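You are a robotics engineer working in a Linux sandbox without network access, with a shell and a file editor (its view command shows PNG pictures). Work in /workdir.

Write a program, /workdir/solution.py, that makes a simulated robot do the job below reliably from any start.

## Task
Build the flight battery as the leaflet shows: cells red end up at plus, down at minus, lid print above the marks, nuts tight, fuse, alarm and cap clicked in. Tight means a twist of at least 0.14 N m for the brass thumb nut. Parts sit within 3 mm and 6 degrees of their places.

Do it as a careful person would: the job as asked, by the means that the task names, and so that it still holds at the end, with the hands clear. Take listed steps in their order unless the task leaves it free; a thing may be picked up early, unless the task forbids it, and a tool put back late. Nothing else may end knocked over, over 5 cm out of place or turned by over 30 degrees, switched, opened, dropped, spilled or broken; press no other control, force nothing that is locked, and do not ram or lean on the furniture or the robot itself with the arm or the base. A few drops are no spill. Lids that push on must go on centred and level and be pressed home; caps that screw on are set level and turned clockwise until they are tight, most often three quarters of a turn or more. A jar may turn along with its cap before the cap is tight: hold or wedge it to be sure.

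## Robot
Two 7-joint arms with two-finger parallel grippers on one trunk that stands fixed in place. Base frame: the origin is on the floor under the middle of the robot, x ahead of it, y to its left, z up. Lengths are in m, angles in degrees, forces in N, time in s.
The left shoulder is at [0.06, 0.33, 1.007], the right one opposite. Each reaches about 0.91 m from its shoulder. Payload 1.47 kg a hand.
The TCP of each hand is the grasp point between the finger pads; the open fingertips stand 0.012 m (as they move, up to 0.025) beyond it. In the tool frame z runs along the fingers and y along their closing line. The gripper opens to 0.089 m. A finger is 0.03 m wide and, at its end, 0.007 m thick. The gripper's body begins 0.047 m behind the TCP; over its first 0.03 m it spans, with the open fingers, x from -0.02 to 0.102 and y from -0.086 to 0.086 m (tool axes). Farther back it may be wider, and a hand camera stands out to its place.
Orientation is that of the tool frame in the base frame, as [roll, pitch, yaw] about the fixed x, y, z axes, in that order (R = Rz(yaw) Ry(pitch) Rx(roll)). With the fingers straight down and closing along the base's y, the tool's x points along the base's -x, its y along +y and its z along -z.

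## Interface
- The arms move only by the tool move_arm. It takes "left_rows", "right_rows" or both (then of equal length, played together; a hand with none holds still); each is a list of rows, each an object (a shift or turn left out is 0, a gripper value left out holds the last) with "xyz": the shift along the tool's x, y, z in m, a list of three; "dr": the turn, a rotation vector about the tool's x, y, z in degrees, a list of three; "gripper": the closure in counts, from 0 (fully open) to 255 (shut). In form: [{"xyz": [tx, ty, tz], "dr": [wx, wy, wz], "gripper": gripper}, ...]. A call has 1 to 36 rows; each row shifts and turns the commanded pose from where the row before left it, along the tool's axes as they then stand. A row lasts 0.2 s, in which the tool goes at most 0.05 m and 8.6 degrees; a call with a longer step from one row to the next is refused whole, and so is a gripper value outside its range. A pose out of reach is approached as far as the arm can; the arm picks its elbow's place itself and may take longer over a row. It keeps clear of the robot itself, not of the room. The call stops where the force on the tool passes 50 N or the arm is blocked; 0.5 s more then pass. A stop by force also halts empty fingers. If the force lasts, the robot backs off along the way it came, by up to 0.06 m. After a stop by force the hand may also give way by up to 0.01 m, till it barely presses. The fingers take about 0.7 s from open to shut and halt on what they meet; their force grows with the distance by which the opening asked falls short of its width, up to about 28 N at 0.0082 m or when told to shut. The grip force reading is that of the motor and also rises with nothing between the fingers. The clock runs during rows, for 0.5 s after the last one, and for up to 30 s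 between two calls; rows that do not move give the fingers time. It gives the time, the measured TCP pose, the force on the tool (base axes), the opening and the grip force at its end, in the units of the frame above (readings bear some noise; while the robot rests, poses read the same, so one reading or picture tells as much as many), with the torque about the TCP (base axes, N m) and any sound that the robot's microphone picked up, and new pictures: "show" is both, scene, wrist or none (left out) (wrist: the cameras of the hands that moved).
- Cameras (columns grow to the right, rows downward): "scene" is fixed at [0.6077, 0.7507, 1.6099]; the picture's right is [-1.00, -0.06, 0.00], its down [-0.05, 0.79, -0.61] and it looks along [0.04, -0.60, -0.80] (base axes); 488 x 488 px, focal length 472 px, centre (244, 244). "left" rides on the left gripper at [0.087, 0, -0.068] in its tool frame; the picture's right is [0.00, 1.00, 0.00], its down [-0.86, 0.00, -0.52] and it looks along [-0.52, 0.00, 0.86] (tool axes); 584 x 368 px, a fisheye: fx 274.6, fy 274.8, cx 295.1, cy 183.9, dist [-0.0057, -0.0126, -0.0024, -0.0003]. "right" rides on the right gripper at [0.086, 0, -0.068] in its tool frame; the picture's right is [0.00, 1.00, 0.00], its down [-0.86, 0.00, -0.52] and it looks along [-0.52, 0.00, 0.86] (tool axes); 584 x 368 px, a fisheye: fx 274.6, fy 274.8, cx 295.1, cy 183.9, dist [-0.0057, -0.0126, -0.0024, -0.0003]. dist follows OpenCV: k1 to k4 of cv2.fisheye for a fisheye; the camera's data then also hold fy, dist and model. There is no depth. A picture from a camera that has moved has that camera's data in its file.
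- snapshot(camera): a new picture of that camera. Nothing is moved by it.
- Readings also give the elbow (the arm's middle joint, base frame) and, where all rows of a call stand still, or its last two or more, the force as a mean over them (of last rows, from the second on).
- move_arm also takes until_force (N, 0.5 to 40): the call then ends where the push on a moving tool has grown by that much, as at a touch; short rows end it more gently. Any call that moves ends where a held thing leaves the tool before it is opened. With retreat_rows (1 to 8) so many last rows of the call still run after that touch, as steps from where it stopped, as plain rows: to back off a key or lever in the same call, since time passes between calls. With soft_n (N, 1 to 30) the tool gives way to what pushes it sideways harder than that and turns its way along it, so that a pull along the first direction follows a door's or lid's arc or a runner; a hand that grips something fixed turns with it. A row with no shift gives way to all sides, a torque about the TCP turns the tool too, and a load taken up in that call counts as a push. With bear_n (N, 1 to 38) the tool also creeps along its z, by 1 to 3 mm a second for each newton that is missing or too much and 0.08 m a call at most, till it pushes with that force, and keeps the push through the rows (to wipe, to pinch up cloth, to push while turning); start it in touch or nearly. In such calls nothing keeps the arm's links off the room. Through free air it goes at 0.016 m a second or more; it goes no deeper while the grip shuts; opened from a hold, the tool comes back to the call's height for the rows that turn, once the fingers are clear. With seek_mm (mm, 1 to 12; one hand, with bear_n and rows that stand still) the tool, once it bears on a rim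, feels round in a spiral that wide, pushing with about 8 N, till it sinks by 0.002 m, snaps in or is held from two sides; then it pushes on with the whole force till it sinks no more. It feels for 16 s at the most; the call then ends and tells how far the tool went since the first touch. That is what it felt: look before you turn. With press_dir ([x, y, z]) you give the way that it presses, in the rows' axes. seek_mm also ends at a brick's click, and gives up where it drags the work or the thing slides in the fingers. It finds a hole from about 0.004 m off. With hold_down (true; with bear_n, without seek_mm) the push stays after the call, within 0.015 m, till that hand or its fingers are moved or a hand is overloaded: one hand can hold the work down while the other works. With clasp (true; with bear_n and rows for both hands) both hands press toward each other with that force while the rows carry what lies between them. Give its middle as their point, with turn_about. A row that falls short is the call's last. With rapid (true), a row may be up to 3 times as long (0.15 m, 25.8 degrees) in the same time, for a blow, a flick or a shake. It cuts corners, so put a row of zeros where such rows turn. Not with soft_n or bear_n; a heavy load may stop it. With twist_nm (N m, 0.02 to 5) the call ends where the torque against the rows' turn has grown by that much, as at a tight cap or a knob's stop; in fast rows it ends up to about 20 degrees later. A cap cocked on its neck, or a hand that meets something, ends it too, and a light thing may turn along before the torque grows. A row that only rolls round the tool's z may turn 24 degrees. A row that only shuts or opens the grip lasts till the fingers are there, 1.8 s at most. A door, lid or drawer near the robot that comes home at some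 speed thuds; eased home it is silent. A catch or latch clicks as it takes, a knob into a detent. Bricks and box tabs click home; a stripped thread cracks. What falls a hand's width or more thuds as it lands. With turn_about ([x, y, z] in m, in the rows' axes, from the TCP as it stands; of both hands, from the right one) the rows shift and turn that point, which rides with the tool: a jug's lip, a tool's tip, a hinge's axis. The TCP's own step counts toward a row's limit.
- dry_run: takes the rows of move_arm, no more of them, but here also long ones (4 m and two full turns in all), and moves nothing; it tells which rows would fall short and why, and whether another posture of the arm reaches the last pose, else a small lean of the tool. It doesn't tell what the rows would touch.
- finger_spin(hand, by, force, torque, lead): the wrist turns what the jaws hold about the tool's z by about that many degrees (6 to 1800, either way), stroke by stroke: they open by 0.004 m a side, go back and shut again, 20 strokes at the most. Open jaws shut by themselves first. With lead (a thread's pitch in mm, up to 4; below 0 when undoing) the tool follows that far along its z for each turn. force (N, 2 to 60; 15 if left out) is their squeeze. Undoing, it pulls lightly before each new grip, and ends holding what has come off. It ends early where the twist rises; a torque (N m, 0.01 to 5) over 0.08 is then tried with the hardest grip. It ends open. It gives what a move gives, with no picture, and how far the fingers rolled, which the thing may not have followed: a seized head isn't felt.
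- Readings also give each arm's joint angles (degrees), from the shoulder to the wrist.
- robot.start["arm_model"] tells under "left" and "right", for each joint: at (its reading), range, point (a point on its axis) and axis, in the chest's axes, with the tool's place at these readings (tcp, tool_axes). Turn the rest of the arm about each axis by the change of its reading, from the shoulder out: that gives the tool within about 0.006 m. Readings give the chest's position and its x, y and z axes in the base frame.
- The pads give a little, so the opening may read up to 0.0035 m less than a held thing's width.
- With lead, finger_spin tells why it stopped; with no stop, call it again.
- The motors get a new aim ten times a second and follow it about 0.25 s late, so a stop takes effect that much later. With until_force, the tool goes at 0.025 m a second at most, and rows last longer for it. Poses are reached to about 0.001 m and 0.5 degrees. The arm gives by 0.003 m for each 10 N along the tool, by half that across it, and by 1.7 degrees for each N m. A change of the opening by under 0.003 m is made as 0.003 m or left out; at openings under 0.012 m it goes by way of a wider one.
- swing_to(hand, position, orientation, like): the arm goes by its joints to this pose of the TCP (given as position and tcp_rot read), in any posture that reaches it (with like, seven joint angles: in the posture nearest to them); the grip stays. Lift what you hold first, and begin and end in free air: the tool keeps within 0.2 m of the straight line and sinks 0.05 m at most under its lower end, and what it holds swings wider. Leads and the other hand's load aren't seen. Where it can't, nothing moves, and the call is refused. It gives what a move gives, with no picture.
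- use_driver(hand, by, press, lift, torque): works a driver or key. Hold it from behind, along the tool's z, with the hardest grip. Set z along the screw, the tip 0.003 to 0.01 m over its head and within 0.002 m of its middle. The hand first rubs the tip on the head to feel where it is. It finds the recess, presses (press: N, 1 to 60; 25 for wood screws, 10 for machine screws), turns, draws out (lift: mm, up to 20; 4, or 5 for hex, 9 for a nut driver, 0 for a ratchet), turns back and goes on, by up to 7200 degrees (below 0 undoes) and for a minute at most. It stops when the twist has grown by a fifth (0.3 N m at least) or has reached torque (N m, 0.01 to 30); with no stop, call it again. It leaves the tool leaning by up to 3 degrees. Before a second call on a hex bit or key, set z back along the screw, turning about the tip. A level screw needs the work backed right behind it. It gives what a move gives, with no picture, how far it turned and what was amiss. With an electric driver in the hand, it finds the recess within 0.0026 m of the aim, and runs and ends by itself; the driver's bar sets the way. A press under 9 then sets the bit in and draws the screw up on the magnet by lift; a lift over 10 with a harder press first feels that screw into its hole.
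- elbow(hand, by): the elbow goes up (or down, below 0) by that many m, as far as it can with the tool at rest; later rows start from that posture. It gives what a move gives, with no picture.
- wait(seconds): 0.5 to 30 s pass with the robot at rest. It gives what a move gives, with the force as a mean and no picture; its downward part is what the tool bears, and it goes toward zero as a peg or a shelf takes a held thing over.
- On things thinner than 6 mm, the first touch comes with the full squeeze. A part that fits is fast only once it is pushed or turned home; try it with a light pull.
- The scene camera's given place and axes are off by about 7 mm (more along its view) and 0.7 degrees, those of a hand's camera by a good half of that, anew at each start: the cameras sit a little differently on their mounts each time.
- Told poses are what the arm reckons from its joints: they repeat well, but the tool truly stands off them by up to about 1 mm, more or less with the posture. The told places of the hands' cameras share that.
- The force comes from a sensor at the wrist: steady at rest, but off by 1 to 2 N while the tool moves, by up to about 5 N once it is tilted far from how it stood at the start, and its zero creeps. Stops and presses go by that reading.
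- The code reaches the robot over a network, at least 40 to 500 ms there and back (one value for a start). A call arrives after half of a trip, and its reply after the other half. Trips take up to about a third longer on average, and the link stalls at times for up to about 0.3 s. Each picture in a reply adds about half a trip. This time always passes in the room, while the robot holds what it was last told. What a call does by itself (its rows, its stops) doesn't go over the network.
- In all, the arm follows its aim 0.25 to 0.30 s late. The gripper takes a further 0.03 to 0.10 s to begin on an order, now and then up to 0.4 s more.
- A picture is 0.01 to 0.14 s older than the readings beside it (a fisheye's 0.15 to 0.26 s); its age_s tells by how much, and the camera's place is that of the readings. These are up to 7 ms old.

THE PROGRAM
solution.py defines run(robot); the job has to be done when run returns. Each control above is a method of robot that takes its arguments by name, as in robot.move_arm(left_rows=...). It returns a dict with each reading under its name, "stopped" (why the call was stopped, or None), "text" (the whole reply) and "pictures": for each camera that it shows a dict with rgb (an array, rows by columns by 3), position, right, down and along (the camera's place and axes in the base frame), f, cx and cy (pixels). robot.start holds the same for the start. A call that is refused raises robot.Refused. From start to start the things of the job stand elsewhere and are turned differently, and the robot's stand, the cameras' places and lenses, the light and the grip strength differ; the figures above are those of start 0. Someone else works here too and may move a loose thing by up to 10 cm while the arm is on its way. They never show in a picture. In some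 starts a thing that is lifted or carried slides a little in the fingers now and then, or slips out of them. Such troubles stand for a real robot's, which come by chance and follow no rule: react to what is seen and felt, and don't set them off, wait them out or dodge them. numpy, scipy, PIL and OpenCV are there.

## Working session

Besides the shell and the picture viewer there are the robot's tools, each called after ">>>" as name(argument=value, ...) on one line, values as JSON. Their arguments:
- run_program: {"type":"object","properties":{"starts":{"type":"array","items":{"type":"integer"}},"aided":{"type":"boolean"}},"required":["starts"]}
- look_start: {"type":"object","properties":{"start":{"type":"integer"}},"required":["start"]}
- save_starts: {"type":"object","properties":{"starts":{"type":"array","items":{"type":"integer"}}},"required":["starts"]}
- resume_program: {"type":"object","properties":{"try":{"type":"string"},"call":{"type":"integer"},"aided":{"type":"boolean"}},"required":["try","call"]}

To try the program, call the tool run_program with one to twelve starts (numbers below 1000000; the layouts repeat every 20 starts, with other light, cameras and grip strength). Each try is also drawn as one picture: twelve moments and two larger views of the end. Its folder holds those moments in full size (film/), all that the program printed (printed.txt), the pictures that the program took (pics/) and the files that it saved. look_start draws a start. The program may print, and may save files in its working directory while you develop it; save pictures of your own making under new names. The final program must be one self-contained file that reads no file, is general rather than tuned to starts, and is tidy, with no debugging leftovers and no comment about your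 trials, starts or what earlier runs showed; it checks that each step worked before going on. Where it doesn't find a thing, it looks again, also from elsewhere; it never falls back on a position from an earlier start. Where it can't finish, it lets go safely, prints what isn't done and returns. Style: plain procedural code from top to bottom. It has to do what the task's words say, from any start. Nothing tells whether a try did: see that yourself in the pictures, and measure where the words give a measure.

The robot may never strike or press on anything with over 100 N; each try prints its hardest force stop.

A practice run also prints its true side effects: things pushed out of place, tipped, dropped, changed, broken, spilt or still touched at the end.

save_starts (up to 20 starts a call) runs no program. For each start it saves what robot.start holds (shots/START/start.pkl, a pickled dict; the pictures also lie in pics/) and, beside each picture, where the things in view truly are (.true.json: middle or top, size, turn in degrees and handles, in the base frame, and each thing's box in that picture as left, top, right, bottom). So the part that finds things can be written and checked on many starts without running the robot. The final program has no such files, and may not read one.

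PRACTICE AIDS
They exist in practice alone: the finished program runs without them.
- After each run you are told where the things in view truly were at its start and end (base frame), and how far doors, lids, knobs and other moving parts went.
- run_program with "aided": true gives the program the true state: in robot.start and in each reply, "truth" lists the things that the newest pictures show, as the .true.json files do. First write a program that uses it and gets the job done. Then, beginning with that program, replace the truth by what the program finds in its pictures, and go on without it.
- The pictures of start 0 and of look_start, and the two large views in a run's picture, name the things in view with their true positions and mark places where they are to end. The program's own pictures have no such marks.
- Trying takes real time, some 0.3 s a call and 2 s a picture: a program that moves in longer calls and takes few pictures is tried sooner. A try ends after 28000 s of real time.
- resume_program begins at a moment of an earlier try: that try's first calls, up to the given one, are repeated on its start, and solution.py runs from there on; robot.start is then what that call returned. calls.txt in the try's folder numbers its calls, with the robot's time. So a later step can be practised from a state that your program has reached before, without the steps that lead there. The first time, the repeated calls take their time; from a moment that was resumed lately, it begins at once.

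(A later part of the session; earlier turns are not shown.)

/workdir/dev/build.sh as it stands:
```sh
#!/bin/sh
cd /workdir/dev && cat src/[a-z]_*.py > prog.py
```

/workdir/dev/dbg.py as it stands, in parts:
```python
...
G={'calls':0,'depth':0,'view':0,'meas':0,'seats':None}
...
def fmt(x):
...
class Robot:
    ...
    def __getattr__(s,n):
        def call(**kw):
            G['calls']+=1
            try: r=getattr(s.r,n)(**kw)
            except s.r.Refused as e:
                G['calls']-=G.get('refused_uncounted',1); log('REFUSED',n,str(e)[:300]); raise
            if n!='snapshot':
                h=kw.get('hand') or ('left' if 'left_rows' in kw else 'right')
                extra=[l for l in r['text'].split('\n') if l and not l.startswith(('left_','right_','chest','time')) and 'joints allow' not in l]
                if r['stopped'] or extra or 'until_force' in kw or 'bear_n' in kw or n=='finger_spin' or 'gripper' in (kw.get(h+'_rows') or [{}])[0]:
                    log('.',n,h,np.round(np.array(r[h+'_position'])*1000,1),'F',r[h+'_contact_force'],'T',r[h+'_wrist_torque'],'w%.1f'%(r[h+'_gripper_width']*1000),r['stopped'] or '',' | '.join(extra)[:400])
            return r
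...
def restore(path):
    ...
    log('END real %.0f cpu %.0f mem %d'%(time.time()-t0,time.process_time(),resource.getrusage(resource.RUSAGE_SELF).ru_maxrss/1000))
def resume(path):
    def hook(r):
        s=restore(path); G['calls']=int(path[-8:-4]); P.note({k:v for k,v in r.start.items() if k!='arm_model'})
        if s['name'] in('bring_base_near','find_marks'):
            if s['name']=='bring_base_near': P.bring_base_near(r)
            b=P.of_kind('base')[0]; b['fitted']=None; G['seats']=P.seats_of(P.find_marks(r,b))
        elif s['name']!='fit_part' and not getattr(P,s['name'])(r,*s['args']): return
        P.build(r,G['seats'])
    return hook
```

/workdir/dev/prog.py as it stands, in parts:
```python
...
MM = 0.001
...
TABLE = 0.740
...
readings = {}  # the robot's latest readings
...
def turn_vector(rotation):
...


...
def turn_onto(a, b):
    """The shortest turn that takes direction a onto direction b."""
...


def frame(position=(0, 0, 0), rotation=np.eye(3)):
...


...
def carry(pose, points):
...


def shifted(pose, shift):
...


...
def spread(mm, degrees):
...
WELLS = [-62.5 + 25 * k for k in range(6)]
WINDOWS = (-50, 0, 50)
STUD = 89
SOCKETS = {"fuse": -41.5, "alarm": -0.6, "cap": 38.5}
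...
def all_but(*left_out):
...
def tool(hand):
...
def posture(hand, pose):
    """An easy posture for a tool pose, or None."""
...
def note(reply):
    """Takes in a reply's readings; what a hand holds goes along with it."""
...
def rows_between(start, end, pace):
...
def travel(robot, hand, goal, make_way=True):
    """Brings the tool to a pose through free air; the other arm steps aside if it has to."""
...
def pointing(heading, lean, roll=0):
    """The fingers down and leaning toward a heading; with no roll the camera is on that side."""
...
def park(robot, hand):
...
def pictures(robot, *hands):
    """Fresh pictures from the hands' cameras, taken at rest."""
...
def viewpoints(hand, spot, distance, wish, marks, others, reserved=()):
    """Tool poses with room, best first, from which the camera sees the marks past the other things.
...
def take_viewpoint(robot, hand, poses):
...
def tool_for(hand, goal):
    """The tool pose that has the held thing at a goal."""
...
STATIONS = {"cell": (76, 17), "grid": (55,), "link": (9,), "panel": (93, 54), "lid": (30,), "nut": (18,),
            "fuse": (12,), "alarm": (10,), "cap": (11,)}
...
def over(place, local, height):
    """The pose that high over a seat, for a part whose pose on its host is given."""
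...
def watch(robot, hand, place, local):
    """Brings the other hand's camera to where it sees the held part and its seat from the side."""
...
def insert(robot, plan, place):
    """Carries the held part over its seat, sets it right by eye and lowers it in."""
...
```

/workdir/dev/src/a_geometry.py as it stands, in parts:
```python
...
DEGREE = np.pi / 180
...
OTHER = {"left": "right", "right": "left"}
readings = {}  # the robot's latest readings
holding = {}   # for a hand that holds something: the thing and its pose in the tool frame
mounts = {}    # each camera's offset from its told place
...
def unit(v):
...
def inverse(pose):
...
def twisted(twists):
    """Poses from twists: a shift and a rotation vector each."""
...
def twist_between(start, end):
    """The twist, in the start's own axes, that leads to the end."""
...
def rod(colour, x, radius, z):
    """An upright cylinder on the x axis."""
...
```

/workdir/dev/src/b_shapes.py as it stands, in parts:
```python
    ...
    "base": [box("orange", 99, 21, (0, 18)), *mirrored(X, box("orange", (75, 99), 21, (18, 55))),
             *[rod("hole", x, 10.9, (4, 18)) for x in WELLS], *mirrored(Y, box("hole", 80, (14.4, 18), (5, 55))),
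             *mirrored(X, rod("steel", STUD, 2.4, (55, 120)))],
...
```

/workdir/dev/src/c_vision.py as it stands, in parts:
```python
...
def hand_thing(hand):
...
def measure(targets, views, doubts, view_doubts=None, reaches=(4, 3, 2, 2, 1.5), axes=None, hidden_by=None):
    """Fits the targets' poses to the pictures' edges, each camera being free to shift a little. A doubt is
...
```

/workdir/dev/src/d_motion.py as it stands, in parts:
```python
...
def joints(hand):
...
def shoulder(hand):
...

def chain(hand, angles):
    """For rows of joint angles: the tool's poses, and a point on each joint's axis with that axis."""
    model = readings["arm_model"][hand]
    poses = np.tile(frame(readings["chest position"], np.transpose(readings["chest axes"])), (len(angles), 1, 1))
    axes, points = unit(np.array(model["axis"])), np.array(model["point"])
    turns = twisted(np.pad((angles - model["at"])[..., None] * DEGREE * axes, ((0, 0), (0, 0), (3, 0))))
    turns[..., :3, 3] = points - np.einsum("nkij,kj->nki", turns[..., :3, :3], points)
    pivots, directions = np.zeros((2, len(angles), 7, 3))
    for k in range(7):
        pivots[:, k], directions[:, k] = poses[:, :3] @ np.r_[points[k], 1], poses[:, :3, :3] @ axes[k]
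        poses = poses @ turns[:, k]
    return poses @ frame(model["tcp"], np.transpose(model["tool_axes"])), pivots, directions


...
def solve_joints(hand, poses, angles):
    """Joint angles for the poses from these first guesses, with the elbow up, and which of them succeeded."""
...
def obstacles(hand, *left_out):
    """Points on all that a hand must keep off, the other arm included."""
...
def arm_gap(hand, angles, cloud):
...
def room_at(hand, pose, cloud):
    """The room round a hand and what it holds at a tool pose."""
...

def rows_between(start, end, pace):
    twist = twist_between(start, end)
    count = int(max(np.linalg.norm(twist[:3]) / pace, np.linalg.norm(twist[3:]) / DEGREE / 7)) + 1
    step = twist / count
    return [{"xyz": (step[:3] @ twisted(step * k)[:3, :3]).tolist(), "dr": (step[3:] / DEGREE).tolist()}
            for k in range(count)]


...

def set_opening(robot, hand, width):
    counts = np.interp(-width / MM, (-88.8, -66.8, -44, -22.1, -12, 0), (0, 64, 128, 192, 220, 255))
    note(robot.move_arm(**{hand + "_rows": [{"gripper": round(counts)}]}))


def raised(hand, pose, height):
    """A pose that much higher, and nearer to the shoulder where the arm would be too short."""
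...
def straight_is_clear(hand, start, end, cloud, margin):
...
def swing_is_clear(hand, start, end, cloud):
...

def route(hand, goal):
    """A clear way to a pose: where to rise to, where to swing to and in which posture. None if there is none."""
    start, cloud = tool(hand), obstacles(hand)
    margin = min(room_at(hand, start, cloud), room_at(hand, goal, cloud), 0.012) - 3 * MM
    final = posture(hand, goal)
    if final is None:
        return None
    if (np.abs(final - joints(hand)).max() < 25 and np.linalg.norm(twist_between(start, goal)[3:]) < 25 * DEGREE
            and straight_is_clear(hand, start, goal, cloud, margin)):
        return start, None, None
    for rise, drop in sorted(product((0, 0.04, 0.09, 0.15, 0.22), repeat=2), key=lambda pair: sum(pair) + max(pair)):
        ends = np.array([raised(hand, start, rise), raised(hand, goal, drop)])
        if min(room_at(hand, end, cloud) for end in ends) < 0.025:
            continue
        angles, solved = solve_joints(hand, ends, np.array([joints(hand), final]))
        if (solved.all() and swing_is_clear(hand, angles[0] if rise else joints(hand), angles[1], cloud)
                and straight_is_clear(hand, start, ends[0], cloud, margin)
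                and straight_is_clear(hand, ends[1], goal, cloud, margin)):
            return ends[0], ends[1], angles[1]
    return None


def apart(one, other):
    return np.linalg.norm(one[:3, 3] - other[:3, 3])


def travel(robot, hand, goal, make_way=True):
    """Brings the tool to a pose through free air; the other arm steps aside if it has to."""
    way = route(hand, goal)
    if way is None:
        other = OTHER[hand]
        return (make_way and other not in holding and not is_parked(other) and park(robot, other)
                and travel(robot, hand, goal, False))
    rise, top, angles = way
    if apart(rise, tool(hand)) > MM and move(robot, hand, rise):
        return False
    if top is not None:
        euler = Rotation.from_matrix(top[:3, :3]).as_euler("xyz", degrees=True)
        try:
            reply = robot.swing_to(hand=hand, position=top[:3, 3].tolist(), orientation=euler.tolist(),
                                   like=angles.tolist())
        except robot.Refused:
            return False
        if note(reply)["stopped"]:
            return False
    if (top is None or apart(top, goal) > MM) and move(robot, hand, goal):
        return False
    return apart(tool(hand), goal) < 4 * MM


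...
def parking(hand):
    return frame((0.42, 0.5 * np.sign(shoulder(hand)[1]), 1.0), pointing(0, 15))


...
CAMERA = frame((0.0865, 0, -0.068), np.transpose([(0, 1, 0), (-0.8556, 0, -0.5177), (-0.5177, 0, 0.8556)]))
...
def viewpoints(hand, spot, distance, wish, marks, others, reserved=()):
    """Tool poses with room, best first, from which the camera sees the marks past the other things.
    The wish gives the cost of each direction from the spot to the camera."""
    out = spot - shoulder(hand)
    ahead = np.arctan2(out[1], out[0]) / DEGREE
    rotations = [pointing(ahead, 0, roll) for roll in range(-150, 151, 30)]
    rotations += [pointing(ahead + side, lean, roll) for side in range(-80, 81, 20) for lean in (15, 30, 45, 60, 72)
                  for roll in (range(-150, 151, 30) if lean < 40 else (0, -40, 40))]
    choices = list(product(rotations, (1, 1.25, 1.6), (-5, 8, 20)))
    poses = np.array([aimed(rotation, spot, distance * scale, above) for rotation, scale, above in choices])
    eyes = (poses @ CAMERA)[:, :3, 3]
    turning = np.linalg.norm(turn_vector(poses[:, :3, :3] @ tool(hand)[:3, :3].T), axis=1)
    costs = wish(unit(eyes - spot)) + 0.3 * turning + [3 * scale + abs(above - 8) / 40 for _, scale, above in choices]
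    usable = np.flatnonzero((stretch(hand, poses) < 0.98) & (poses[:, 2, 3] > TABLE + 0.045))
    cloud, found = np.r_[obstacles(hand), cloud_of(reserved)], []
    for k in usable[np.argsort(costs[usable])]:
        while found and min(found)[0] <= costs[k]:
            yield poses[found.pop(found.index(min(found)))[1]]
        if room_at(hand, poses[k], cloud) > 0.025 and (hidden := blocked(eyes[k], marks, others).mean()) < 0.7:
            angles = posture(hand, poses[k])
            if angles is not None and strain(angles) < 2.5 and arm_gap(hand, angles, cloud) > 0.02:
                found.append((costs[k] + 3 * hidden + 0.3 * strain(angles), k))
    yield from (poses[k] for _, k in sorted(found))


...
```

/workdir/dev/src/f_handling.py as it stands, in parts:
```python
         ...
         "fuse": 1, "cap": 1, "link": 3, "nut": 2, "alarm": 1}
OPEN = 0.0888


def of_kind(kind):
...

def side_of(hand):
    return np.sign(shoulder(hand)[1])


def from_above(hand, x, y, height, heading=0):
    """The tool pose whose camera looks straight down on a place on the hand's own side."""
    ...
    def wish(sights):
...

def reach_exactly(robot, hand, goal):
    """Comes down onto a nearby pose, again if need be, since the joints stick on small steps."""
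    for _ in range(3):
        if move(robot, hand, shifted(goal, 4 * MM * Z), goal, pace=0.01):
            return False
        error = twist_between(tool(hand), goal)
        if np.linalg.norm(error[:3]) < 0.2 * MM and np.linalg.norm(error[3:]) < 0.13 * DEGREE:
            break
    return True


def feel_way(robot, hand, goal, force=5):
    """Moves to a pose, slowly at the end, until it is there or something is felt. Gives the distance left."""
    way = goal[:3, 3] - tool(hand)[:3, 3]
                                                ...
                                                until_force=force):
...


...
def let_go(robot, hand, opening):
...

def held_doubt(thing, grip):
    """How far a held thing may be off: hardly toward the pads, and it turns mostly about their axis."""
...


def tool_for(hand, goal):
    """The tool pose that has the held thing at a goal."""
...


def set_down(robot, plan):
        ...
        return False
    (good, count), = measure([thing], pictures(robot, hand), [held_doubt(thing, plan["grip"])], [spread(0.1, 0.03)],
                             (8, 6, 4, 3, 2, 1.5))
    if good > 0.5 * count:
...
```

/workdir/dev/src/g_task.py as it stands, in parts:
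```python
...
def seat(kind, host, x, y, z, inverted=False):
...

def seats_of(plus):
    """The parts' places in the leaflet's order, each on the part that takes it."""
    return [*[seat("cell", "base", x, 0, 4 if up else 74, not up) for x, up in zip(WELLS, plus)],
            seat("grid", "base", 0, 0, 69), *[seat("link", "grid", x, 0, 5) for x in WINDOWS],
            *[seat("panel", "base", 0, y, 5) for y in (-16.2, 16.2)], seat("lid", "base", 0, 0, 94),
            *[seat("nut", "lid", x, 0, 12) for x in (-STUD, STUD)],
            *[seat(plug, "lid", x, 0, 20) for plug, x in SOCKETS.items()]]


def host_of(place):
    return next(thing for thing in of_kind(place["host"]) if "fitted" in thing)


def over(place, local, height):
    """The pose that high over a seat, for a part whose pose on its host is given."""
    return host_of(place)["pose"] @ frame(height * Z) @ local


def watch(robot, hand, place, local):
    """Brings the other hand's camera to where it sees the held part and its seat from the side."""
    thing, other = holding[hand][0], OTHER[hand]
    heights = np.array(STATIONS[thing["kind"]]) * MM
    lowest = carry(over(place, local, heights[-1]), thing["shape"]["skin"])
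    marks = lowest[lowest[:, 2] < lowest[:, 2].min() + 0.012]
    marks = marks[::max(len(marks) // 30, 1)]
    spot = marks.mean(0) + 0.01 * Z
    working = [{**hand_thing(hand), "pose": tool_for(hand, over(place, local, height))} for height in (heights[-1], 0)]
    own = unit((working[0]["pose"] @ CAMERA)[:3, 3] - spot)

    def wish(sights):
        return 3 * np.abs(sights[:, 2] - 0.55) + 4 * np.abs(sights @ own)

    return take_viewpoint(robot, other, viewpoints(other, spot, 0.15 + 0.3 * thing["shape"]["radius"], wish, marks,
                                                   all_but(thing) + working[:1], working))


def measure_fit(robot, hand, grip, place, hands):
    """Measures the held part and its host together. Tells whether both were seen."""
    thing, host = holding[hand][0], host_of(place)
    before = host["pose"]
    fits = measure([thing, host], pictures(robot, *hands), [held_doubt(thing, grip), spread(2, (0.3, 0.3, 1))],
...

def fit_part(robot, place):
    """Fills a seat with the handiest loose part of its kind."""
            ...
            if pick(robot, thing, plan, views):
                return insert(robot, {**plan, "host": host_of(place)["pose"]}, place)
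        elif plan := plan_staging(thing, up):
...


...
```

```bash
cd /workdir; cat > solution.py <<'EOF'
import sys; sys.path.insert(0,'/workdir/dev')
import numpy as np
import prog as P
from prog import *
np.set_printoptions(precision=2,suppress=True,linewidth=200)
def run(robot):
    f=open('log.txt','w')
    note(robot.start); h='left'
    park(robot,'right')
    C=[frame((0.59,0.03,0.95),pointing(-20,0))]
    def err(tag):
        t=tool(h); print(tag,(t[:3,3]-C[0][:3,3])*1000,np.degrees(turn_vector(t[:3,:3]@C[0][:3,:3].T)),'t%.1f'%readings['time'],readings[h+'_contact_force'],file=f)
    def sw(p):
        C[0]=p; note(robot.swing_to(hand=h,position=p[:3,3].tolist(),orientation=Rotation.from_matrix(p[:3,:3]).as_euler('xyz',degrees=True).tolist(),like=posture(h,p).tolist())); err('swing')
    def go(d,pace,tag='',**k):
        g=shifted(C[0],np.array(d)*MM); rows=rows_between(C[0],g,pace*MM); C[0]=g
        note(robot.move_arm(left_rows=rows,**k)); err('%s pace %s %s'%(d,pace,tag))
    def w(s): note(robot.wait(seconds=s)); err('   wait')
    sw(C[0]); w(0.5); w(2)
    for pace in (10,3,1):
        go((0,0,-12),pace); w(0.5); go((0,0,-12),pace); go((0,0,24),pace); w(1)
    for k in range(5): go((0,0,-2),1)
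    for k in range(3): go((0,0,-4),1,'uf',until_force=5)
    w(1)
    for s in (0.3,0.3,0.3,0.3,-0.3,-0.3,-0.3,-0.3,1,1,-1,-1): go((s,0,0),10)
    for s in (0.3,0.3,0.3,0.3,-0.3,-0.3,-0.3,-0.3,1,1,-1,-1): go((0,s,0),10)
    for k in range(3):
        go((0,0,6),10); go((0.3,0.3,-6),2)
    sw(frame((0.59,-0.06,0.95),pointing(30,25))); w(1)
    for pace in (10,2):
        go((0,0,-12),pace); go((0,0,-12),pace); go((0,0,24),pace)
    go((0,0,-30),30); w(1)
    for k in range(3): go((0,0,-5),1,'uf',until_force=5)
EOF
```

```text
(no output)
```

>>> run_program(starts=[0])

```text
start 0: the program ran to its end; ended at 109 s after 71 calls; force stops 0; side effects: none; picture: runs/010_start0/film.png
truly, at the start (base frame, m): pack base middle [0.683, 0.018, 0.8], turned -68.0 degrees; blue cell middle [0.625, 0.528, 0.775], turned 42.0 degrees; blue cell middle [0.558, 0.271, 0.783], turned -96.0 degrees; blue cell middle [0.623, 0.264, 0.783], turned -96.0 degrees; blue cell middle [0.629, 0.324, 0.783], turned -96.0 degrees; blue cell middle [0.552, 0.211, 0.783], turned -96.0 degrees; blue cell middle [0.617, 0.205, 0.783], turned -96.0 degrees; side panel middle [0.713, 0.255, 0.793], turned -96.0 degrees; side panel middle [0.783, 0.249, 0.793], turned -96.0 degrees; cell grid middle [0.74, -0.294, 0.76], turned -92.0 degrees; copper link middle [0.699, -0.125, 0.748], turned -2.0 degrees; copper link middle [0.52, 0.017, 0.748], turned 70.0 degrees; copper link middle [0.495, -0.24, 0.748], turned 99.0 degrees; pack lid middle [0.854, -0.308, 0.756], turned 111.0 degrees; brass thumb nut middle [0.605, -0.338, 0.755], turned -132.0 degrees; brass thumb nut middle [0.546, -0.423, 0.75], turned -2.0 degrees
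truly, at the end (base frame, m): pack base middle [0.683, 0.018, 0.8], turned -68.0 degrees; blue cell middle [0.625, 0.528, 0.775], turned 42.0 degrees; blue cell middle [0.558, 0.271, 0.783], turned -96.0 degrees; blue cell middle [0.623, 0.264, 0.783], turned -96.0 degrees; blue cell middle [0.629, 0.324, 0.783], turned -96.0 degrees; blue cell middle [0.552, 0.211, 0.783], turned -96.0 degrees; blue cell middle [0.617, 0.205, 0.783], turned -96.0 degrees; side panel middle [0.713, 0.255, 0.793], turned -96.0 degrees; side panel middle [0.783, 0.249, 0.793], turned -96.0 degrees; cell grid middle [0.74, -0.294, 0.76], turned -92.0 degrees; copper link middle [0.699, -0.125, 0.748], turned -2.0 degrees; copper link middle [0.52, 0.017, 0.748], turned 70.0 degrees; copper link middle [0.495, -0.24, 0.748], turned 99.0 degrees; pack lid middle [0.854, -0.308, 0.756], turned 111.0 degrees; brass thumb nut middle [0.605, -0.338, 0.755], turned -132.0 degrees; brass thumb nut middle [0.546, -0.423, 0.75], turned -2.0 degrees
```

```bash
cd /workdir; cat runs/010_start0/log.txt
```

```text
swing [-0.2  0.2  0.2] [ 0.19 -0.07  0.1 ] t7.2 [0.0, 0.0, 0.3]
   wait [-0.2  0.1 -0.2] [ 0.19 -0.07 -0.  ] t8.4 [0.1, 0.0, 0.2]
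   wait [-0.2  0.1 -0.2] [ 0.19 -0.07 -0.  ] t11.1 [0.1, 0.0, 0.1]
(0, 0, -12) pace 10  [-0.4  0.1 -0.1] [ 0.19 -0.07 -0.  ] t12.2 [-0.1, -0.1, 0.2]
   wait [-0.5  0.1  0.1] [ 0.19 -0.07 -0.  ] t13.5 [-0.1, 0.0, 0.0]
(0, 0, -12) pace 10  [-0.3  0.2 -0.1] [ 0.19 -0.07 -0.  ] t14.6 [0.1, 0.0, 0.3]
(0, 0, 24) pace 10  [-0.1 -0.4  0.2] [ 0.19 -0.07 -0.1 ] t15.9 [-0.1, 0.0, -0.4]
   wait [-0.2  0.   0.2] [ 0.19 -0.07 -0.  ] t17.6 [0.0, -0.1, 0.0]
(0, 0, -12) pace 3  [ 0.  -0.2 -0.1] [ 0.19 -0.07 -0.  ] t19.4 [0.2, 0.0, 0.1]
   wait [ 0.  -0.2  0.3] [ 0.19 -0.07 -0.  ] t20.5 [0.2, -0.1, 0.1]
(0, 0, -12) pace 3  [-0.1 -0.3 -0.3] [ 0.19 -0.07 -0.  ] t22.3 [0.0, -0.1, 0.1]
(0, 0, 24) pace 3  [0.1 0.  0.2] [ 0.19 -0.07 -0.  ] t24.8 [0.0, 0.0, -0.2]
   wait [-0.1 -0.1  0.3] [ 0.19 -0.07 -0.  ] t26.6 [0.2, 0.0, -0.1]
(0, 0, -12) pace 1  [-0.1 -0.3  0.9] [ 0.19 -0.07 -0.  ] t29.9 [0.0, 0.0, 0.2]
   wait [-0.1 -0.2  1.1] [ 0.19 -0.07 -0.  ] t31.1 [-0.1, -0.1, 0.1]
(0, 0, -12) pace 1  [-0.4 -0.2  0.8] [ 0.19 -0.07 -0.  ] t34.4 [0.1, -0.1, 0.0]
(0, 0, 24) pace 1  [-0.1 -0.2  2.3] [ 0.15 -0.16  0.  ] t40.1 [-0.1, 0.0, 0.0]
   wait [-0.2 -0.2  1.9] [ 0.19 -0.07 -0.  ] t41.8 [0.0, -0.2, 0.1]
(0, 0, -2) pace 1  [-0.3 -0.5  1.6] [ 0.19 -0.07 -0.  ] t43.1 [0.1, 0.0, 0.1]
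(0, 0, -2) pace 1  [-0.3 -0.3  1.9] [ 0.19 -0.07 -0.  ] t44.6 [0.1, 0.1, 0.0]
(0, 0, -2) pace 1  [ 0.  -0.4  1.5] [ 0.19 -0.07 -0.  ] t45.9 [0.0, 0.0, 0.1]
(0, 0, -2) pace 1  [-0.4 -0.3  1.5] [ 0.19 -0.07 -0.  ] t47.2 [0.2, -0.1, 0.2]
(0, 0, -2) pace 1  [-0.2 -0.3  1.7] [ 0.19 -0.07 -0.  ] t48.5 [0.1, 0.2, 0.2]
(0, 0, -4) pace 1 uf [-0.1 -0.5  1.2] [ 0.19 -0.07 -0.  ] t50.2 [-0.1, 0.1, 0.1]
(0, 0, -4) pace 1 uf [ 0.  -0.4  1.5] [ 0.19 -0.07 -0.1 ] t52.0 [-0.1, 0.1, -0.2]
(0, 0, -4) pace 1 uf [ 0.2 -0.2  1. ] [ 0.19 -0.07 -0.  ] t53.7 [0.1, -0.1, 0.3]
   wait [ 0.2 -0.3  1.3] [ 0.19 -0.07 -0.  ] t55.4 [0.1, -0.1, 0.3]
(0.3, 0, 0) pace 10  [-0.1 -0.3  1.3] [ 0.19 -0.07 -0.  ] t56.3 [0.1, -0.2, 0.2]
(0.3, 0, 0) pace 10  [-0.4 -0.3  1.3] [ 0.19 -0.07 -0.  ] t57.2 [0.2, 0.1, 0.2]
(0.3, 0, 0) pace 10  [ 0.2 -0.2  1.5] [ 0.19 -0.07 -0.  ] t58.2 [0.0, -0.1, 0.2]
(0.3, 0, 0) pace 10  [-0.2 -0.2  1.5] [ 0.19 -0.07 -0.  ] t59.1 [0.1, -0.2, 0.2]
(-0.3, 0, 0) pace 10  [ 0.1 -0.2  1.4] [ 0.19 -0.07 -0.  ] t60.1 [0.2, 0.0, 0.3]
(-0.3, 0, 0) pace 10  [ 0.4 -0.2  1.5] [ 0.19 -0.07 -0.  ] t61.0 [0.1, 0.0, 0.1]
(-0.3, 0, 0) pace 10  [-0.5  0.   1.3] [ 0.19 -0.07 -0.  ] t62.0 [0.1, 0.0, 0.1]
(-0.3, 0, 0) pace 10  [-0.2  0.   1.3] [ 0.19 -0.07 -0.  ] t62.9 [0.1, 0.0, 0.2]
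(1, 0, 0) pace 10  [ 0.  -0.1  1.4] [ 0.19 -0.07 -0.  ] t63.8 [0.1, -0.1, 0.1]
(1, 0, 0) pace 10  [0.1 0.  1.5] [ 0.19 -0.07 -0.  ] t64.8 [0.0, -0.2, 0.3]
(-1, 0, 0) pace 10  [-0.2 -0.3  1.3] [ 0.19 -0.07 -0.  ] t65.7 [-0.1, -0.2, 0.2]
(-1, 0, 0) pace 10  [-0.1 -0.1  1.3] [ 0.19 -0.07 -0.  ] t66.6 [0.0, 0.0, 0.1]
(0, 0.3, 0) pace 10  [ 0.  -0.4  1.4] [ 0.19 -0.07 -0.  ] t67.5 [0.1, -0.1, 0.2]
(0, 0.3, 0) pace 10  [-0.1  0.2  1.5] [ 0.19 -0.07 -0.  ] t68.5 [0.1, -0.1, 0.1]
(0, 0.3, 0) pace 10  [-0.1 -0.2  1.4] [ 0.19 -0.07 -0.  ] t69.4 [0.1, -0.1, 0.1]
(0, 0.3, 0) pace 10  [-0.1 -0.5  1.4] [ 0.19 -0.07 -0.  ] t70.3 [0.2, -0.1, 0.3]
(0, -0.3, 0) pace 10  [-0.1 -0.2  1.4] [ 0.19 -0.07 -0.  ] t71.2 [0.1, -0.1, 0.1]
(0, -0.3, 0) pace 10  [-0.1  0.1  1.4] [ 0.19 -0.07 -0.  ] t72.2 [0.1, -0.2, 0.0]
(0, -0.3, 0) pace 10  [-0.1  0.4  1.4] [ 0.19 -0.07 -0.  ] t73.1 [0.2, 0.0, 0.1]
(0, -0.3, 0) pace 10  [-0.1 -0.4  1.3] [ 0.19 -0.07 -0.  ] t74.0 [0.0, -0.2, 0.1]
(0, 1, 0) pace 10  [-0.2 -0.2  1.4] [ 0.19 -0.07 -0.  ] t74.9 [0.0, -0.1, 0.2]
(0, 1, 0) pace 10  [-0.2 -0.1  1.4] [ 0.15 -0.16  0.  ] t75.8 [0.0, -0.3, 0.3]
(0, -1, 0) pace 10  [-0.1 -0.3  1.2] [ 0.19 -0.07 -0.  ] t76.7 [0.0, -0.1, 0.1]
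(0, -1, 0) pace 10  [-0.3 -0.1  1.2] [ 0.19 -0.07 -0.  ] t77.7 [0.1, -0.1, 0.1]
(0, 0, 6) pace 10  [-0.4 -0.2  2. ] [ 0.06 -0.13  0.  ] t78.6 [0.1, 0.1, -0.1]
(0.3, 0.3, -6) pace 2  [0.1 0.8 1.4] [ 0.19 -0.07 -0.  ] t80.2 [0.0, 0.0, 0.2]
(0, 0, 6) pace 10  [-0.2 -0.2  1. ] [ 0.19 -0.07 -0.  ] t81.1 [0.0, 0.1, 0.0]
(0.3, 0.3, -6) pace 2  [-0.2  0.5  1.2] [ 0.19 -0.07 -0.  ] t82.6 [0.1, 0.1, 0.3]
(0, 0, 6) pace 10  [-0.2  0.4  2. ] [ 0.06 -0.13  0.  ] t83.5 [-0.1, 0.0, -0.1]
(0.3, 0.3, -6) pace 2  [-0.7  0.1  1.7] [ 0.19 -0.07 -0.  ] t85.1 [-0.1, 0.0, 0.1]
swing [ 0.3 -0.2  0. ] [-0.11 -0.18  0.12] t87.6 [0.1, -0.2, 0.2]
   wait [ 0.  -0.3 -0.3] [-0.08 -0.05  0.06] t89.3 [0.2, -0.1, 0.0]
(0, 0, -12) pace 10  [ 0.  -0.1  0.1] [-0.08 -0.05  0.06] t90.4 [0.1, -0.1, 0.0]
(0, 0, -12) pace 10  [-0.2 -0.1  0.3] [-0.08 -0.05  0.06] t91.5 [0.2, -0.1, 0.1]
(0, 0, 24) pace 10  [-0.1  0.2  0. ] [-0.08 -0.05  0.06] t92.8 [-0.1, 0.1, -0.1]
(0, 0, -12) pace 2  [-0.2  0.5  0.4] [-0.08 -0.05  0.06] t94.7 [0.0, -0.1, 0.0]
(0, 0, -12) pace 2  [ 0.3  0.4 -0.4] [-0.08 -0.05  0.06] t96.9 [0.1, -0.2, -0.1]
(0, 0, 24) pace 2  [ 0.1 -0.2 -0.1] [-0.08 -0.05  0.06] t100.0 [0.1, -0.2, 0.0]
(0, 0, -30) pace 30  [0.  0.  0.4] [-0.08 -0.05  0.06] t101.1 [0.2, 0.1, 0.1]
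   wait [ 0.  -0.4  0.3] [-0.08 -0.05  0.06] t102.9 [0.1, -0.1, -0.1]
(0, 0, -5) pace 1 uf [-0.1  0.  -0.5] [-0.08 -0.05  0.06] t104.8 [0.1, 0.0, 0.0]
(0, 0, -5) pace 1 uf [ 0.  -0.1 -0.9] [-0.08 -0.05  0.06] t106.5 [0.2, -0.3, 0.1]
(0, 0, -5) pace 1 uf [ 0.  -0.3 -1. ] [-0.08 -0.05  0.06] t108.5 [0.0, -0.3, 0.0]
```

```bash
cd /workdir
cd dev; python3 - <<'EOF'
import re
p='src/d_motion.py'; s=open(p).read()
a=s.index('def rows_between'); b=s.index('def set_opening')
s=s[:a]+'''def rows_through(start, poses, pace):
    """Rows that lead through the poses, and the pose in which they end. Each makes up for the last one's rounding."""
    rows, at = [], start
    for begin, end in zip([start, *poses], poses):
        twist = twist_between(begin, end)
        count = int(max(np.linalg.norm(twist[:3]) / pace, np.linalg.norm(twist[3:]) / DEGREE / 7)) + 1
        for pose in begin @ twisted(np.outer(np.arange(1, count + 1) / count, twist)):
            step = twist_between(at, pose)
            rows.append({"xyz": step[:3].round(4).tolist(), "dr": np.degrees(step[3:]).round(1).tolist()})
            at = at @ twisted(np.r_[rows[-1]["xyz"], np.radians(rows[-1]["dr"])])
    return rows, at


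def move(robot, hand, *poses, pace=0.03, **guard):
    """Moves the tool straight through the poses; gives why it stopped early, or None. Rows count from the
    commanded pose, about which the measured one scatters, so that pose is kept track of."""
    rows, end = rows_through(aims.pop(hand, tool(hand)), poses, pace)
    for first in range(0, len(rows), 36):
        stopped = note(robot.move_arm(**{hand + "_rows": rows[first:first + 36]}, **guard))["stopped"]
        if stopped:
            return stopped
    if apart(end, tool(hand)) < 3 * MM:
        aims[hand] = end @ twisted(twist_between(end, tool(hand)) * np.repeat((0.25, 0.7), 3))
    return None


'''+s[b:]
s=s.replace('''        try:
            reply = robot.swing_to''','''        aims.pop(hand, None)
        try:
            reply = robot.swing_to''')
open(p,'w').write(s)
p='src/a_geometry.py'; s=open(p).read()
s=s.replace('''holding = {} ''','''aims = {}      # each hand's commanded pose, where it is known better than from the readings
holding = {} ''')
open(p,'w').write(s)
p='src/b_shapes.py'; s=open(p).read()
s=s.replace('rod("hole", x, 10.9, (4, 18))','rod("hole", x, 10.9, (6, 18))').replace('(14.4, 18), (5, 55)','(14.4, 18), (7, 55)')
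open(p,'w').write(s)
EOF
./build.sh; cat > t14.py <<'EOF'
# why do observer routes fail?
from show import *
import dbg
def setarm(h,pose,w=None):
    readings[h+'_position']=pose[:3,3]; readings[h+'_tcp_rot']=Rotation.from_matrix(pose[:3,:3]).as_euler('xyz',degrees=True); readings[h+'_joint angles']=posture(h,pose)
    if w: readings[h+'_gripper_width']=w
    P.note({})
for st in sys.argv[1:]:
    s=dbg.restore('/workdir/runs/009_start0/state%s.pkl'%st); plan,place=s['args']; hand=plan['hand']; other=OTHER[hand]
    local=inverse(plan['host'])@plan['goal']; hs=np.array(STATIONS[place['kind']])*MM
    setarm(hand,tool_for(hand,over(place,local,hs[0]+0.012)))
    def tv(robot,h,poses):
        for _,p in zip(range(6),poses):
            cam=p@CAMERA; sp=over(place,local,0)[:3,3]; d=cam[:3,3]-sp
            print('  ',dbg.fmt(p),'sight',unit(d),'%.2f'%np.linalg.norm(d),'route',route(h,p) is not None,posture(h,p).round())
    P.take_viewpoint=tv; print(st,place['kind'],hand,dbg.fmt(tool(hand))); t0=time.time(); P.watch(None,hand,place,local); print(time.time()-t0)
EOF
python3 t14.py 0195 0801
```

```text
0195 cell left P[605.3  37.8 913.1] z[-0. -0. -1.] x[ 0. -1.  0.]
   P[474.5  66.6 811.7] z[ 0.78 -0.38 -0.5 ] x[0.63 0.41 0.66] sight [-0.72  0.5   0.48] 0.18 route False [ 63.  37.  -0. 106. -72.  66.  98.]
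   P[502.9  86.6 807.7] z[ 0.85 -0.42 -0.31] x[ 0.28 -0.14  0.95] sight [-0.76  0.37  0.53] 0.18 route False [ 64.  48.  -0.  95. -78.  76. 141.]
   P[526.1 118.5 807.7] z[ 0.66 -0.68 -0.31] x[ 0.21 -0.22  0.95] sight [-0.59  0.61  0.53] 0.18 route False [ 65.  73.  -0.  50. -64.  97. 127.]
   P[482.9  96.4 802.1] z[ 0.78 -0.38 -0.5 ] x[ 0.45 -0.22  0.87] sight [-0.76  0.37  0.53] 0.18 route False [ 64.  43.  -0.  97. -70.  67. 136.]
   P[492.5 109.4 811.7] z[ 0.6  -0.62 -0.5 ] x[0.73 0.17 0.66] sight [-0.5   0.72  0.48] 0.18 route False [ 64.  57.  -0.  69. -54.  86.  91.]
   P[510.7 134.6 802.1] z[ 0.6  -0.62 -0.5 ] x[ 0.35 -0.36  0.87] sight [-0.59  0.61  0.53] 0.18 route False [ 64.  67.  -0.  54. -54.  90. 126.]
5.494232416152954
0801 panel left P[592.4  -0.3 953.6] z[-0.01 -0.   -1.  ] x[-0.01  1.   -0.  ]
   P[523.8 -71.2 828.4] z[ 0.59  0.74 -0.31] x[ 0.65 -0.21  0.73] sight [-0.22 -0.62  0.75] 0.22 route False [-10.  47.  21. 140. -41. -65.  25.]
   P[504.9 -44.2 828.4] z[ 0.81  0.5  -0.31] x[ 0.54 -0.42  0.73] sight [-0.42 -0.51  0.75] 0.22 route False [ 34.  44.  -0. 144.   2. -80.  41.]
   P[523.7 -99.4 829.6] z[ 0.27  0.82 -0.5 ] x[0.73 0.16 0.66] sight [-0.09 -0.62  0.78] 0.23 route True [  11.   18.    0.  133.  100.   50. -107.]
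   P[481.3 -71.9 853.7] z[ 0.81  0.5  -0.31] x[ 0.54 -0.42  0.73] sight [-0.44 -0.53  0.72] 0.27 route True [ 31.  37.   0. 153.  -0. -82.  40.]
   P[478.2 -33.9 829.6] z[ 0.74  0.45 -0.5 ] x[ 0.66 -0.35  0.66] sight [-0.46 -0.42  0.78] 0.22 route True [ 39.  31.  -0. 151.   7. -62.  40.]
   P[ 595.  -159.5  816. ] z[-0.03  0.95 -0.31] x[-0.01  0.31  0.95] sight [ 0.03 -0.75  0.66] 0.26 route True [  -6.   43.    0.  102.   74.   79. -144.]
3.109020233154297
```

```bash
cd /workdir/dev; python3 - <<'EOF'
p='src/d_motion.py'; s=open(p).read()
a=s.index('def route'); b=s.index('def apart')
s=s[:a]+'''def exits(hand, pose, angles, cloud, margin):
    """Poses in free air that a straight line joins with this one, upward or toward the hand's own side,
    each with its distance and its posture."""
    homeward = unit((parking(hand)[:3, 3] - pose[:3, 3]) * (1, 1, 0))
    ends = np.array([raised(hand, shifted(pose, aside * homeward), height) for height, aside in
                     ((0, 0), (0.04, 0), (0.09, 0), (0.15, 0), (0.22, 0), (0.04, 0.08), (0.1, 0.14))])
    postures, solved = solve_joints(hand, ends, np.array([angles] * len(ends)))
    postures[0] = angles
    return [(apart(pose, end), end, at) for end, at in zip(ends[solved], postures[solved])
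            if room_at(hand, end, cloud) > 0.025 and arm_gap(hand, at, cloud) > 0.005
            and straight_is_clear(hand, pose, end, cloud, margin)]


def route(hand, goal):
    """A clear way to a pose: where to rise to, where to swing to and in which posture. None if there is none."""
    start, cloud = tool(hand), obstacles(hand)
    margin = min(room_at(hand, start, cloud), room_at(hand, goal, cloud), 0.012) - 3 * MM
    final = posture(hand, goal)
    if final is None:
        return None
    if (np.abs(final - joints(hand)).max() < 25 and np.linalg.norm(twist_between(start, goal)[3:]) < 25 * DEGREE
            and straight_is_clear(hand, start, goal, cloud, margin)):
        return start, None, None
    pairs = product(exits(hand, start, joints(hand), cloud, margin), exits(hand, goal, final, cloud, margin))
    for (_, rise, first), (_, top, last) in sorted(pairs, key=lambda pair: np.hypot(pair[0][0], pair[1][0])):
        if swing_is_clear(hand, first, last, cloud):
            return rise, top, last
    return None


'''+s[b:]
s=s.replace('''    rotations += [pointing(ahead + side, lean, roll) for side in range(-80, 81, 20) for lean in (15, 30, 45, 60, 72)
                  for roll in (range(-150, 151, 30) if lean < 40 else (0, -40, 40))]
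''','''    rotations += [pointing(ahead + side, lean, roll) for side in range(-160, 181, 20) for lean in (15, 30, 45, 60, 72)
                  for roll in (range(-150, 181, 30) if lean < 50 else (0, -40, 40, -80, 80)) if abs(side) + lean < 190]
''')
s=s.replace('''    costs = wish(unit(eyes - spot)) + 0.3 * turning + [3 * scale + abs(above - 8) / 40 for _, scale, above in choices]
''','''    across = np.maximum(side_of(hand) * (spot[1] - poses[:, 1, 3] + 0.1 * poses[:, 1, 2]) + 0.04, 0)
    costs = wish(unit(eyes - spot)) + 0.3 * turning + 25 * across * (OTHER[hand] in holding)
    costs += [3 * scale + abs(above - 8) / 40 for _, scale, above in choices]
''')
s=s.replace('''def chain(hand''','''def side_of(hand):
    return np.sign(shoulder(hand)[1])


def chain(hand''').replace("0.5 * np.sign(shoulder(hand)[1])","0.5 * side_of(hand)")
open(p,'w').write(s)
p='src/f_handling.py'; s=open(p).read()
s=s.replace('''def side_of(hand):
    return np.sign(shoulder(hand)[1])


''','')
open(p,'w').write(s)
EOF
./build.sh; sed -i 's/range(6)/range(3)/' t14.py;  python3 t14.py 0126 0195 0520 0574 0630 0801
```

```text
0126 cell left P[605.9  63.9 911.1] z[-0. -0. -1.] x[-0.26  0.97 -0.  ]
   P[501.5  -6.8 829.6] z[ 0.49  0.72 -0.5 ] x[ 0.86 -0.48  0.15] sight [-0.29 -0.74  0.61] 0.22 route True [ 10.  35.  11. 140. -36. -52.  78.]
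   P[483.9  32.9 829.6] z[ 0.7   0.51 -0.5 ] x[ 0.65 -0.75  0.15] sight [-0.52 -0.59  0.61] 0.22 route True [ 45.  33.  -1. 142.   9. -56.  80.]
   P[496.5 -33.7 858.7] z[ 0.7   0.51 -0.5 ] x[ 0.65 -0.75  0.15] sight [-0.37 -0.72  0.59] 0.27 route True [ 32.  25.   0. 150.  -3. -55.  80.]
1.4532036781311035
0195 cell left P[605.3  37.8 913.1] z[-0. -0. -1.] x[ 0. -1.  0.]
   P[484.4   2.5 836.1] z[ 0.86 -0.09 -0.5 ] x[0.19 0.97 0.15] sight [-0.88  0.3   0.36] 0.18 route True [  53.   19.   -0.  130. -100.   48.   64.]
   P[503.4 -36.6 836.1] z[ 0.84  0.21 -0.5 ] x[-0.15  0.98  0.15] sight [-0.93 -0.02  0.36] 0.18 route True [ 67.  33. -18. 144.  35. -51. -74.]
   P[473.1  25.8 858.3] z[ 0.72  0.48 -0.5 ] x[-0.48  0.87  0.15] sight [-0.92  0.13  0.37] 0.24 route True [ 48.  26.  -1. 146.  14. -53. -82.]
1.8571817874908447
0520 cell left P[605.8 -65.8 911.2] z[ 0.   -0.09 -1.  ] x[ 0.01 -1.    0.09]
   P[482.  -82.2 834.7] z[ 0.84 -0.21 -0.5 ] x[0.32 0.93 0.15] sight [-0.83  0.43  0.36] 0.18 route True [  47.   13.   -0.  139. -100.   50.   68.]
   P[ 521.9 -158.   834.7] z[ 0.78  0.38 -0.5 ] x[-0.35  0.92  0.15] sight [-0.91 -0.21  0.37] 0.18 route True [ 15.  29.   0. 155. -10. -63. -81.]
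   P[ 514.5 -114.9  830.8] z[ 0.78  0.38 -0.5 ] x[0.06 0.75 0.66] sight [-0.79 -0.06  0.61] 0.18 route True [ 25.  30.   0. 153.  -1. -63. -40.]
1.691112995147705
0574 grid right P[605.5  -0.7 903.1] z[-0.   -0.01 -1.  ] x[ 0.01 -1.    0.01]
   P[503.7  59.  865.3] z[ 0.81 -0.5  -0.31] x[ 0.26 -0.16  0.95] sight [-0.6   0.36  0.71] 0.22 route True [ 31.  35.  -0. 149.   0. -76.   0.]
   P[524.1  85.3 876.8] z[ 0.81 -0.5  -0.31] x[-0.13 -0.67  0.73] sight [-0.67  0.28  0.69] 0.22 route True [ 24.  33.   0. 149.  -7. -74. -40.]
   P[489.6  28.7 876.8] z[ 0.81 -0.5  -0.31] x[0.54 0.43 0.73] sight [-0.57  0.46  0.69] 0.22 route True [ 39.  33.  -0. 149.   7. -74.  40.]
2.3310999870300293
0630 link right P[606.3 -50.4 865.9] z[ 0.    0.01 -1.  ] x[ 0.01 -1.   -0.01]
   P[539.2  23.1 852. ] z[ 0.92 -0.25 -0.31] x[-0.2  -0.97  0.17] sight [-0.89  0.04  0.45] 0.16 route True [ 49.  41.  -2. 135.  33. -68. -81.]
   P[507.6 -26.7 840.5] z[ 0.71 -0.5  -0.5 ] x[0.68 0.31 0.66] sight [-0.52  0.49  0.7 ] 0.17 route True [ 42.  32.  -0. 140.   7. -52.  39.]
   P[535.   56.3 865.2] z[ 0.78 -0.54 -0.31] x[-0.52 -0.84  0.17] sight [-0.83  0.35  0.43] 0.20 route True [ 25.  36.   0. 144.  -9. -72. -80.]
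3.1197800636291504
0801 panel left P[592.4  -0.3 953.6] z[-0.01 -0.   -1.  ] x[-0.01  1.   -0.  ]
   P[523.8 -71.2 828.4] z[ 0.59  0.74 -0.31] x[ 0.65 -0.21  0.73] sight [-0.22 -0.62  0.75] 0.22 route True [-10.  47.  21. 140. -41. -65.  25.]
   P[504.9 -44.2 828.4] z[ 0.81  0.5  -0.31] x[ 0.54 -0.42  0.73] sight [-0.42 -0.51  0.75] 0.22 route True [ 34.  44.  -0. 144.   2. -80.  41.]
   P[511.7 -79.1 856.4] z[ 0.27  0.82 -0.5 ] x[ 0.96 -0.23  0.15] sight [-0.06 -0.7   0.71] 0.22 route True [ 14.  13.   0. 135. 101.  48. -63.]
1.4658865928649902
```

```bash
cd /workdir/dev; grep -h " w[0-9]\.[0-9]" ../runs/009_start0/log.txt | grep -o " w[0-9]\.[0-9]" | sort | uniq -c; python3 - <<'EOF'
p='src/g_task.py'; s=open(p).read()
a=s.index('def seats_of'); b=s.index('def fit_part')
s=s[:a]+'''def seats_of(plus):
    """The parts' places in the leaflet's order, each on the part that takes it."""
    return [*[seat("cell", "base", x, 0, 6 if up else 76, not up) for x, up in zip(WELLS, plus)],
            seat("grid", "base", 0, 0, 71), *[seat("link", "grid", x, 0, 5) for x in WINDOWS],
            *[seat("panel", "base", 0, y, 7) for y in (-16.2, 16.2)], seat("lid", "base", 0, 0, 96),
            *[seat("nut", "lid", x, 0, 12) for x in (-STUD, STUD)],
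            *[seat(plug, "lid", x, 0, 20) for plug, x in SOCKETS.items()]]


def host_of(place):
    return next(thing for thing in of_kind(place["host"]) if "fitted" in thing)


def over(place, local, height):
    """The pose that high over a seat, for a part whose pose on its host is given."""
    return shifted(host_of(place)["pose"] @ local, height * Z)


def move_pack(host, before):
    """Moves the other fitted parts along with one whose pose has changed."""
    for rider in all_but(host):
        if "fitted" in rider:
            rider["pose"] = host["pose"] @ inverse(before) @ rider["pose"]


def level_pack():
    base = of_kind("base")[0]
    before = base["pose"]
    base["pose"] = frame((*before[:2, 3], TABLE), turn_onto(before[:3, 2], Z) @ before[:3, :3])
    move_pack(base, before)


def watch(robot, hand, place, local):
    """Brings the other hand's camera to where it sees the held part and its seat from the side."""
    thing, other = holding[hand][0], OTHER[hand]
    heights = np.array(STATIONS[thing["kind"]]) * MM
    lowest = carry(over(place, local, heights[-1]), thing["shape"]["skin"])
    marks = lowest[lowest[:, 2] < lowest[:, 2].min() + 0.012]
    marks = marks[::max(len(marks) // 30, 1)]
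    spot = marks.mean(0) + 0.01 * Z
    working = [{**hand_thing(hand), "pose": tool_for(hand, over(place, local, height))} for height in (heights[-1], 0)]
    own = unit(((working[0]["pose"] @ CAMERA)[:3, 3] - spot) * (1, 1, 0))

    def wish(sights):
        return 3 * np.abs(sights[:, 2] - 0.5) + 5 * (unit(sights * (1, 1, 0)) @ own) ** 2

    return take_viewpoint(robot, other, viewpoints(other, spot, 0.15 + 0.3 * thing["shape"]["radius"], wish, marks,
                                                   all_but(thing) + working[:1], working))


def measure_fit(robot, thing, host, hands):
    """Measures a part and its host together. Tells whether both were seen."""
    views = pictures(robot, *hands)
    level_pack()
    before = host["pose"]
    fits = measure([thing, host], views, [HELD_DOUBT, spread((2, 2, 0.7), (0.1, 0.1, 1))],
                   [spread(0.15, 0.05), spread(1.5, 0.3)][:len(hands)], (10, 6, 3, 2, 2, 1.5),
                   [tool(hands[0])[:3, :3], np.eye(3)])
    move_pack(host, before)
    if hands[0] in holding:
        holding[hands[0]] = thing, inverse(tool(hands[0])) @ thing["pose"]
    return (fits[:, 0] > 0.4 * fits[:, 1]).all()


def misfit(thing, goal):
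    """How far aside of a goal the worst corner of a thing is."""
    corners = thing["shape"]["corners"]
    return np.linalg.norm((carry(thing["pose"], corners) - carry(goal, corners))[:, :2], axis=1).max()


def align(robot, hands, place, local, height):
    """Brings the held part exactly over its seat, by eye."""
    thing = holding[hands[0]][0]
    for _ in range(4):
        if not measure_fit(robot, thing, host_of(place), hands):
            return False
        error = misfit(thing, over(place, local, height))
        if error < 1.5 * MM and thing["pose"][2, 3] < over(place, local, height + 3 * MM)[2, 3]:
            break
        if move(robot, hands[0], tool_for(hands[0], over(place, local, height)), pace=5 * MM):
            return False
    return not move(robot, hands[0], tool_for(hands[0], over(place, local, height - 2 * MM)), pace=5 * MM)


def offer(robot, plan, place):
    """Carries the held part to just over its seat. Gives the hands whose cameras watch it, or None."""
    hand, local = plan["hand"], plan["local"]
    heights = np.array(STATIONS[place["kind"]]) * MM
    if not any(travel(robot, hand, tool_for(hand, over(place, local, heights[0] + extra))) for extra in (0.012, 0.03)):
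        return None
    hands = (hand, OTHER[hand]) if watch(robot, hand, place, local) else (hand,)
    if not align(robot, hands, place, local, heights[0] + 6 * MM):
        return None
    return None if move(robot, hand, tool_for(hand, over(place, local, heights[-1])), pace=4 * MM, until_force=5) else hands


def insert(robot, plan, place):
    """Carries the held part over its seat, sets it right by eye and lowers it in."""
    hand, local, thing = plan["hand"], plan["local"], holding[plan["hand"]][0]
    height, hands = STATIONS[place["kind"]][-1] * MM, offer(robot, plan, place)
    for attempt in range(6):
        if not (hands and align(robot, hands, place, local, height)):
            return False
        if place["kind"] in ("nut", *SOCKETS):
            return tighten(robot, plan, place, hands)
        move(robot, hand, tool_for(hand, over(place, local, -3 * MM)), pace=max(MM, height / 34), until_force=4)
        if thing["pose"][2, 3] - over(place, local, 0)[2, 3] < 2.5 * MM:
            thing["fitted"] = place
            return let_go(robot, hand, plan["release"]) and measure_fit(robot, thing, host_of(place), hands)
        move(robot, hand, tool_for(hand, over(place, local, height)), pace=4 * MM)
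    return False


def tighten(robot, plan, place, hands):
    return False


'''+s[b:]
s=s.replace('''{**plan, "host": host_of(place)["pose"]}''','''{**plan, "local": inverse(host_of(place)["pose"]) @ plan["goal"]}''')
open(p,'w').write(s)
p='src/f_handling.py'; s=open(p).read()
a=s.index('def held_doubt'); b=s.index('def tool_for')
s=s[:a]+s[b:]
s=s.replace('''OPEN = 0.0888
''','''OPEN = 0.0888
HELD_DOUBT = spread(1.5, (0.5, 3, 0.7))  # in the tool's axes: a held thing turns mostly about the pads' axis
''')
s=s.replace('''[held_doubt(thing, plan["grip"])], [spread(0.1, 0.03)],
                             (8, 6, 4, 3, 2, 1.5))''','''[HELD_DOUBT], [spread(0.15, 0.05)],
                             (10, 6, 3, 2, 2, 1.5), [tool(hand)[:3, :3]])''')
a=s.index('def reach_exactly'); b=s.index('def feel_way')
s=s[:a]+s[b:]
open(p,'w').write(s)
p='dbg.py'; s=open(p).read()
s=s.replace("def resume(path):\n    def hook(r):","def resume(path,fix=None):\n    def hook(r):").replace("        if s['name'] in('bring","        if fix and fix(r,s): return\n        if s['name'] in('bring")
s=s.replace("' | '.join(extra)[:400]","' | '.join(extra).replace(r['stopped'] or '@','')[:500]").replace("r['stopped'] or '',' |","(r['stopped'] or '').replace('the force on the tool changed by as much as was asked; the commanded pose now lies on the row\\'s line, as far along as the tool got','TOUCH'),' |")
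open(p,'w').write(s)
EOF
./build.sh; cat > ../solution.py <<'EOF'
import sys; sys.path.insert(0,'/workdir/dev')
import dbg
from dbg import P,G
def fix(r,s):
    new=P.seats_of([abs(p['pose'][2,3]-0.004)<1e-4 for p in G['seats'][:6]])
    for a,b in zip(G['seats'],new): a['pose']=b['pose']
    P.level_pack()
    for t in P.things:
        if t.get('fitted'): t['pose'][2,3]=(P.host_of(t['fitted'])['pose']@t['fitted']['pose'])[2,3]
def run(robot): dbg.run(robot,dbg.resume('/workdir/runs/009_start0/state0778.pkl',fix))
EOF
sed -n 776,780p ../runs/009_start0/calls.txt
```

```text
      4  w2.9
      5  w3.2
      1  w3.6
     12  w6.0
776 1117.3 s move_arm
777 1118.5 s move_arm
778 1120.2 s move_arm
779 1124.2 s swing_to
780 1125.5 s move_arm
```

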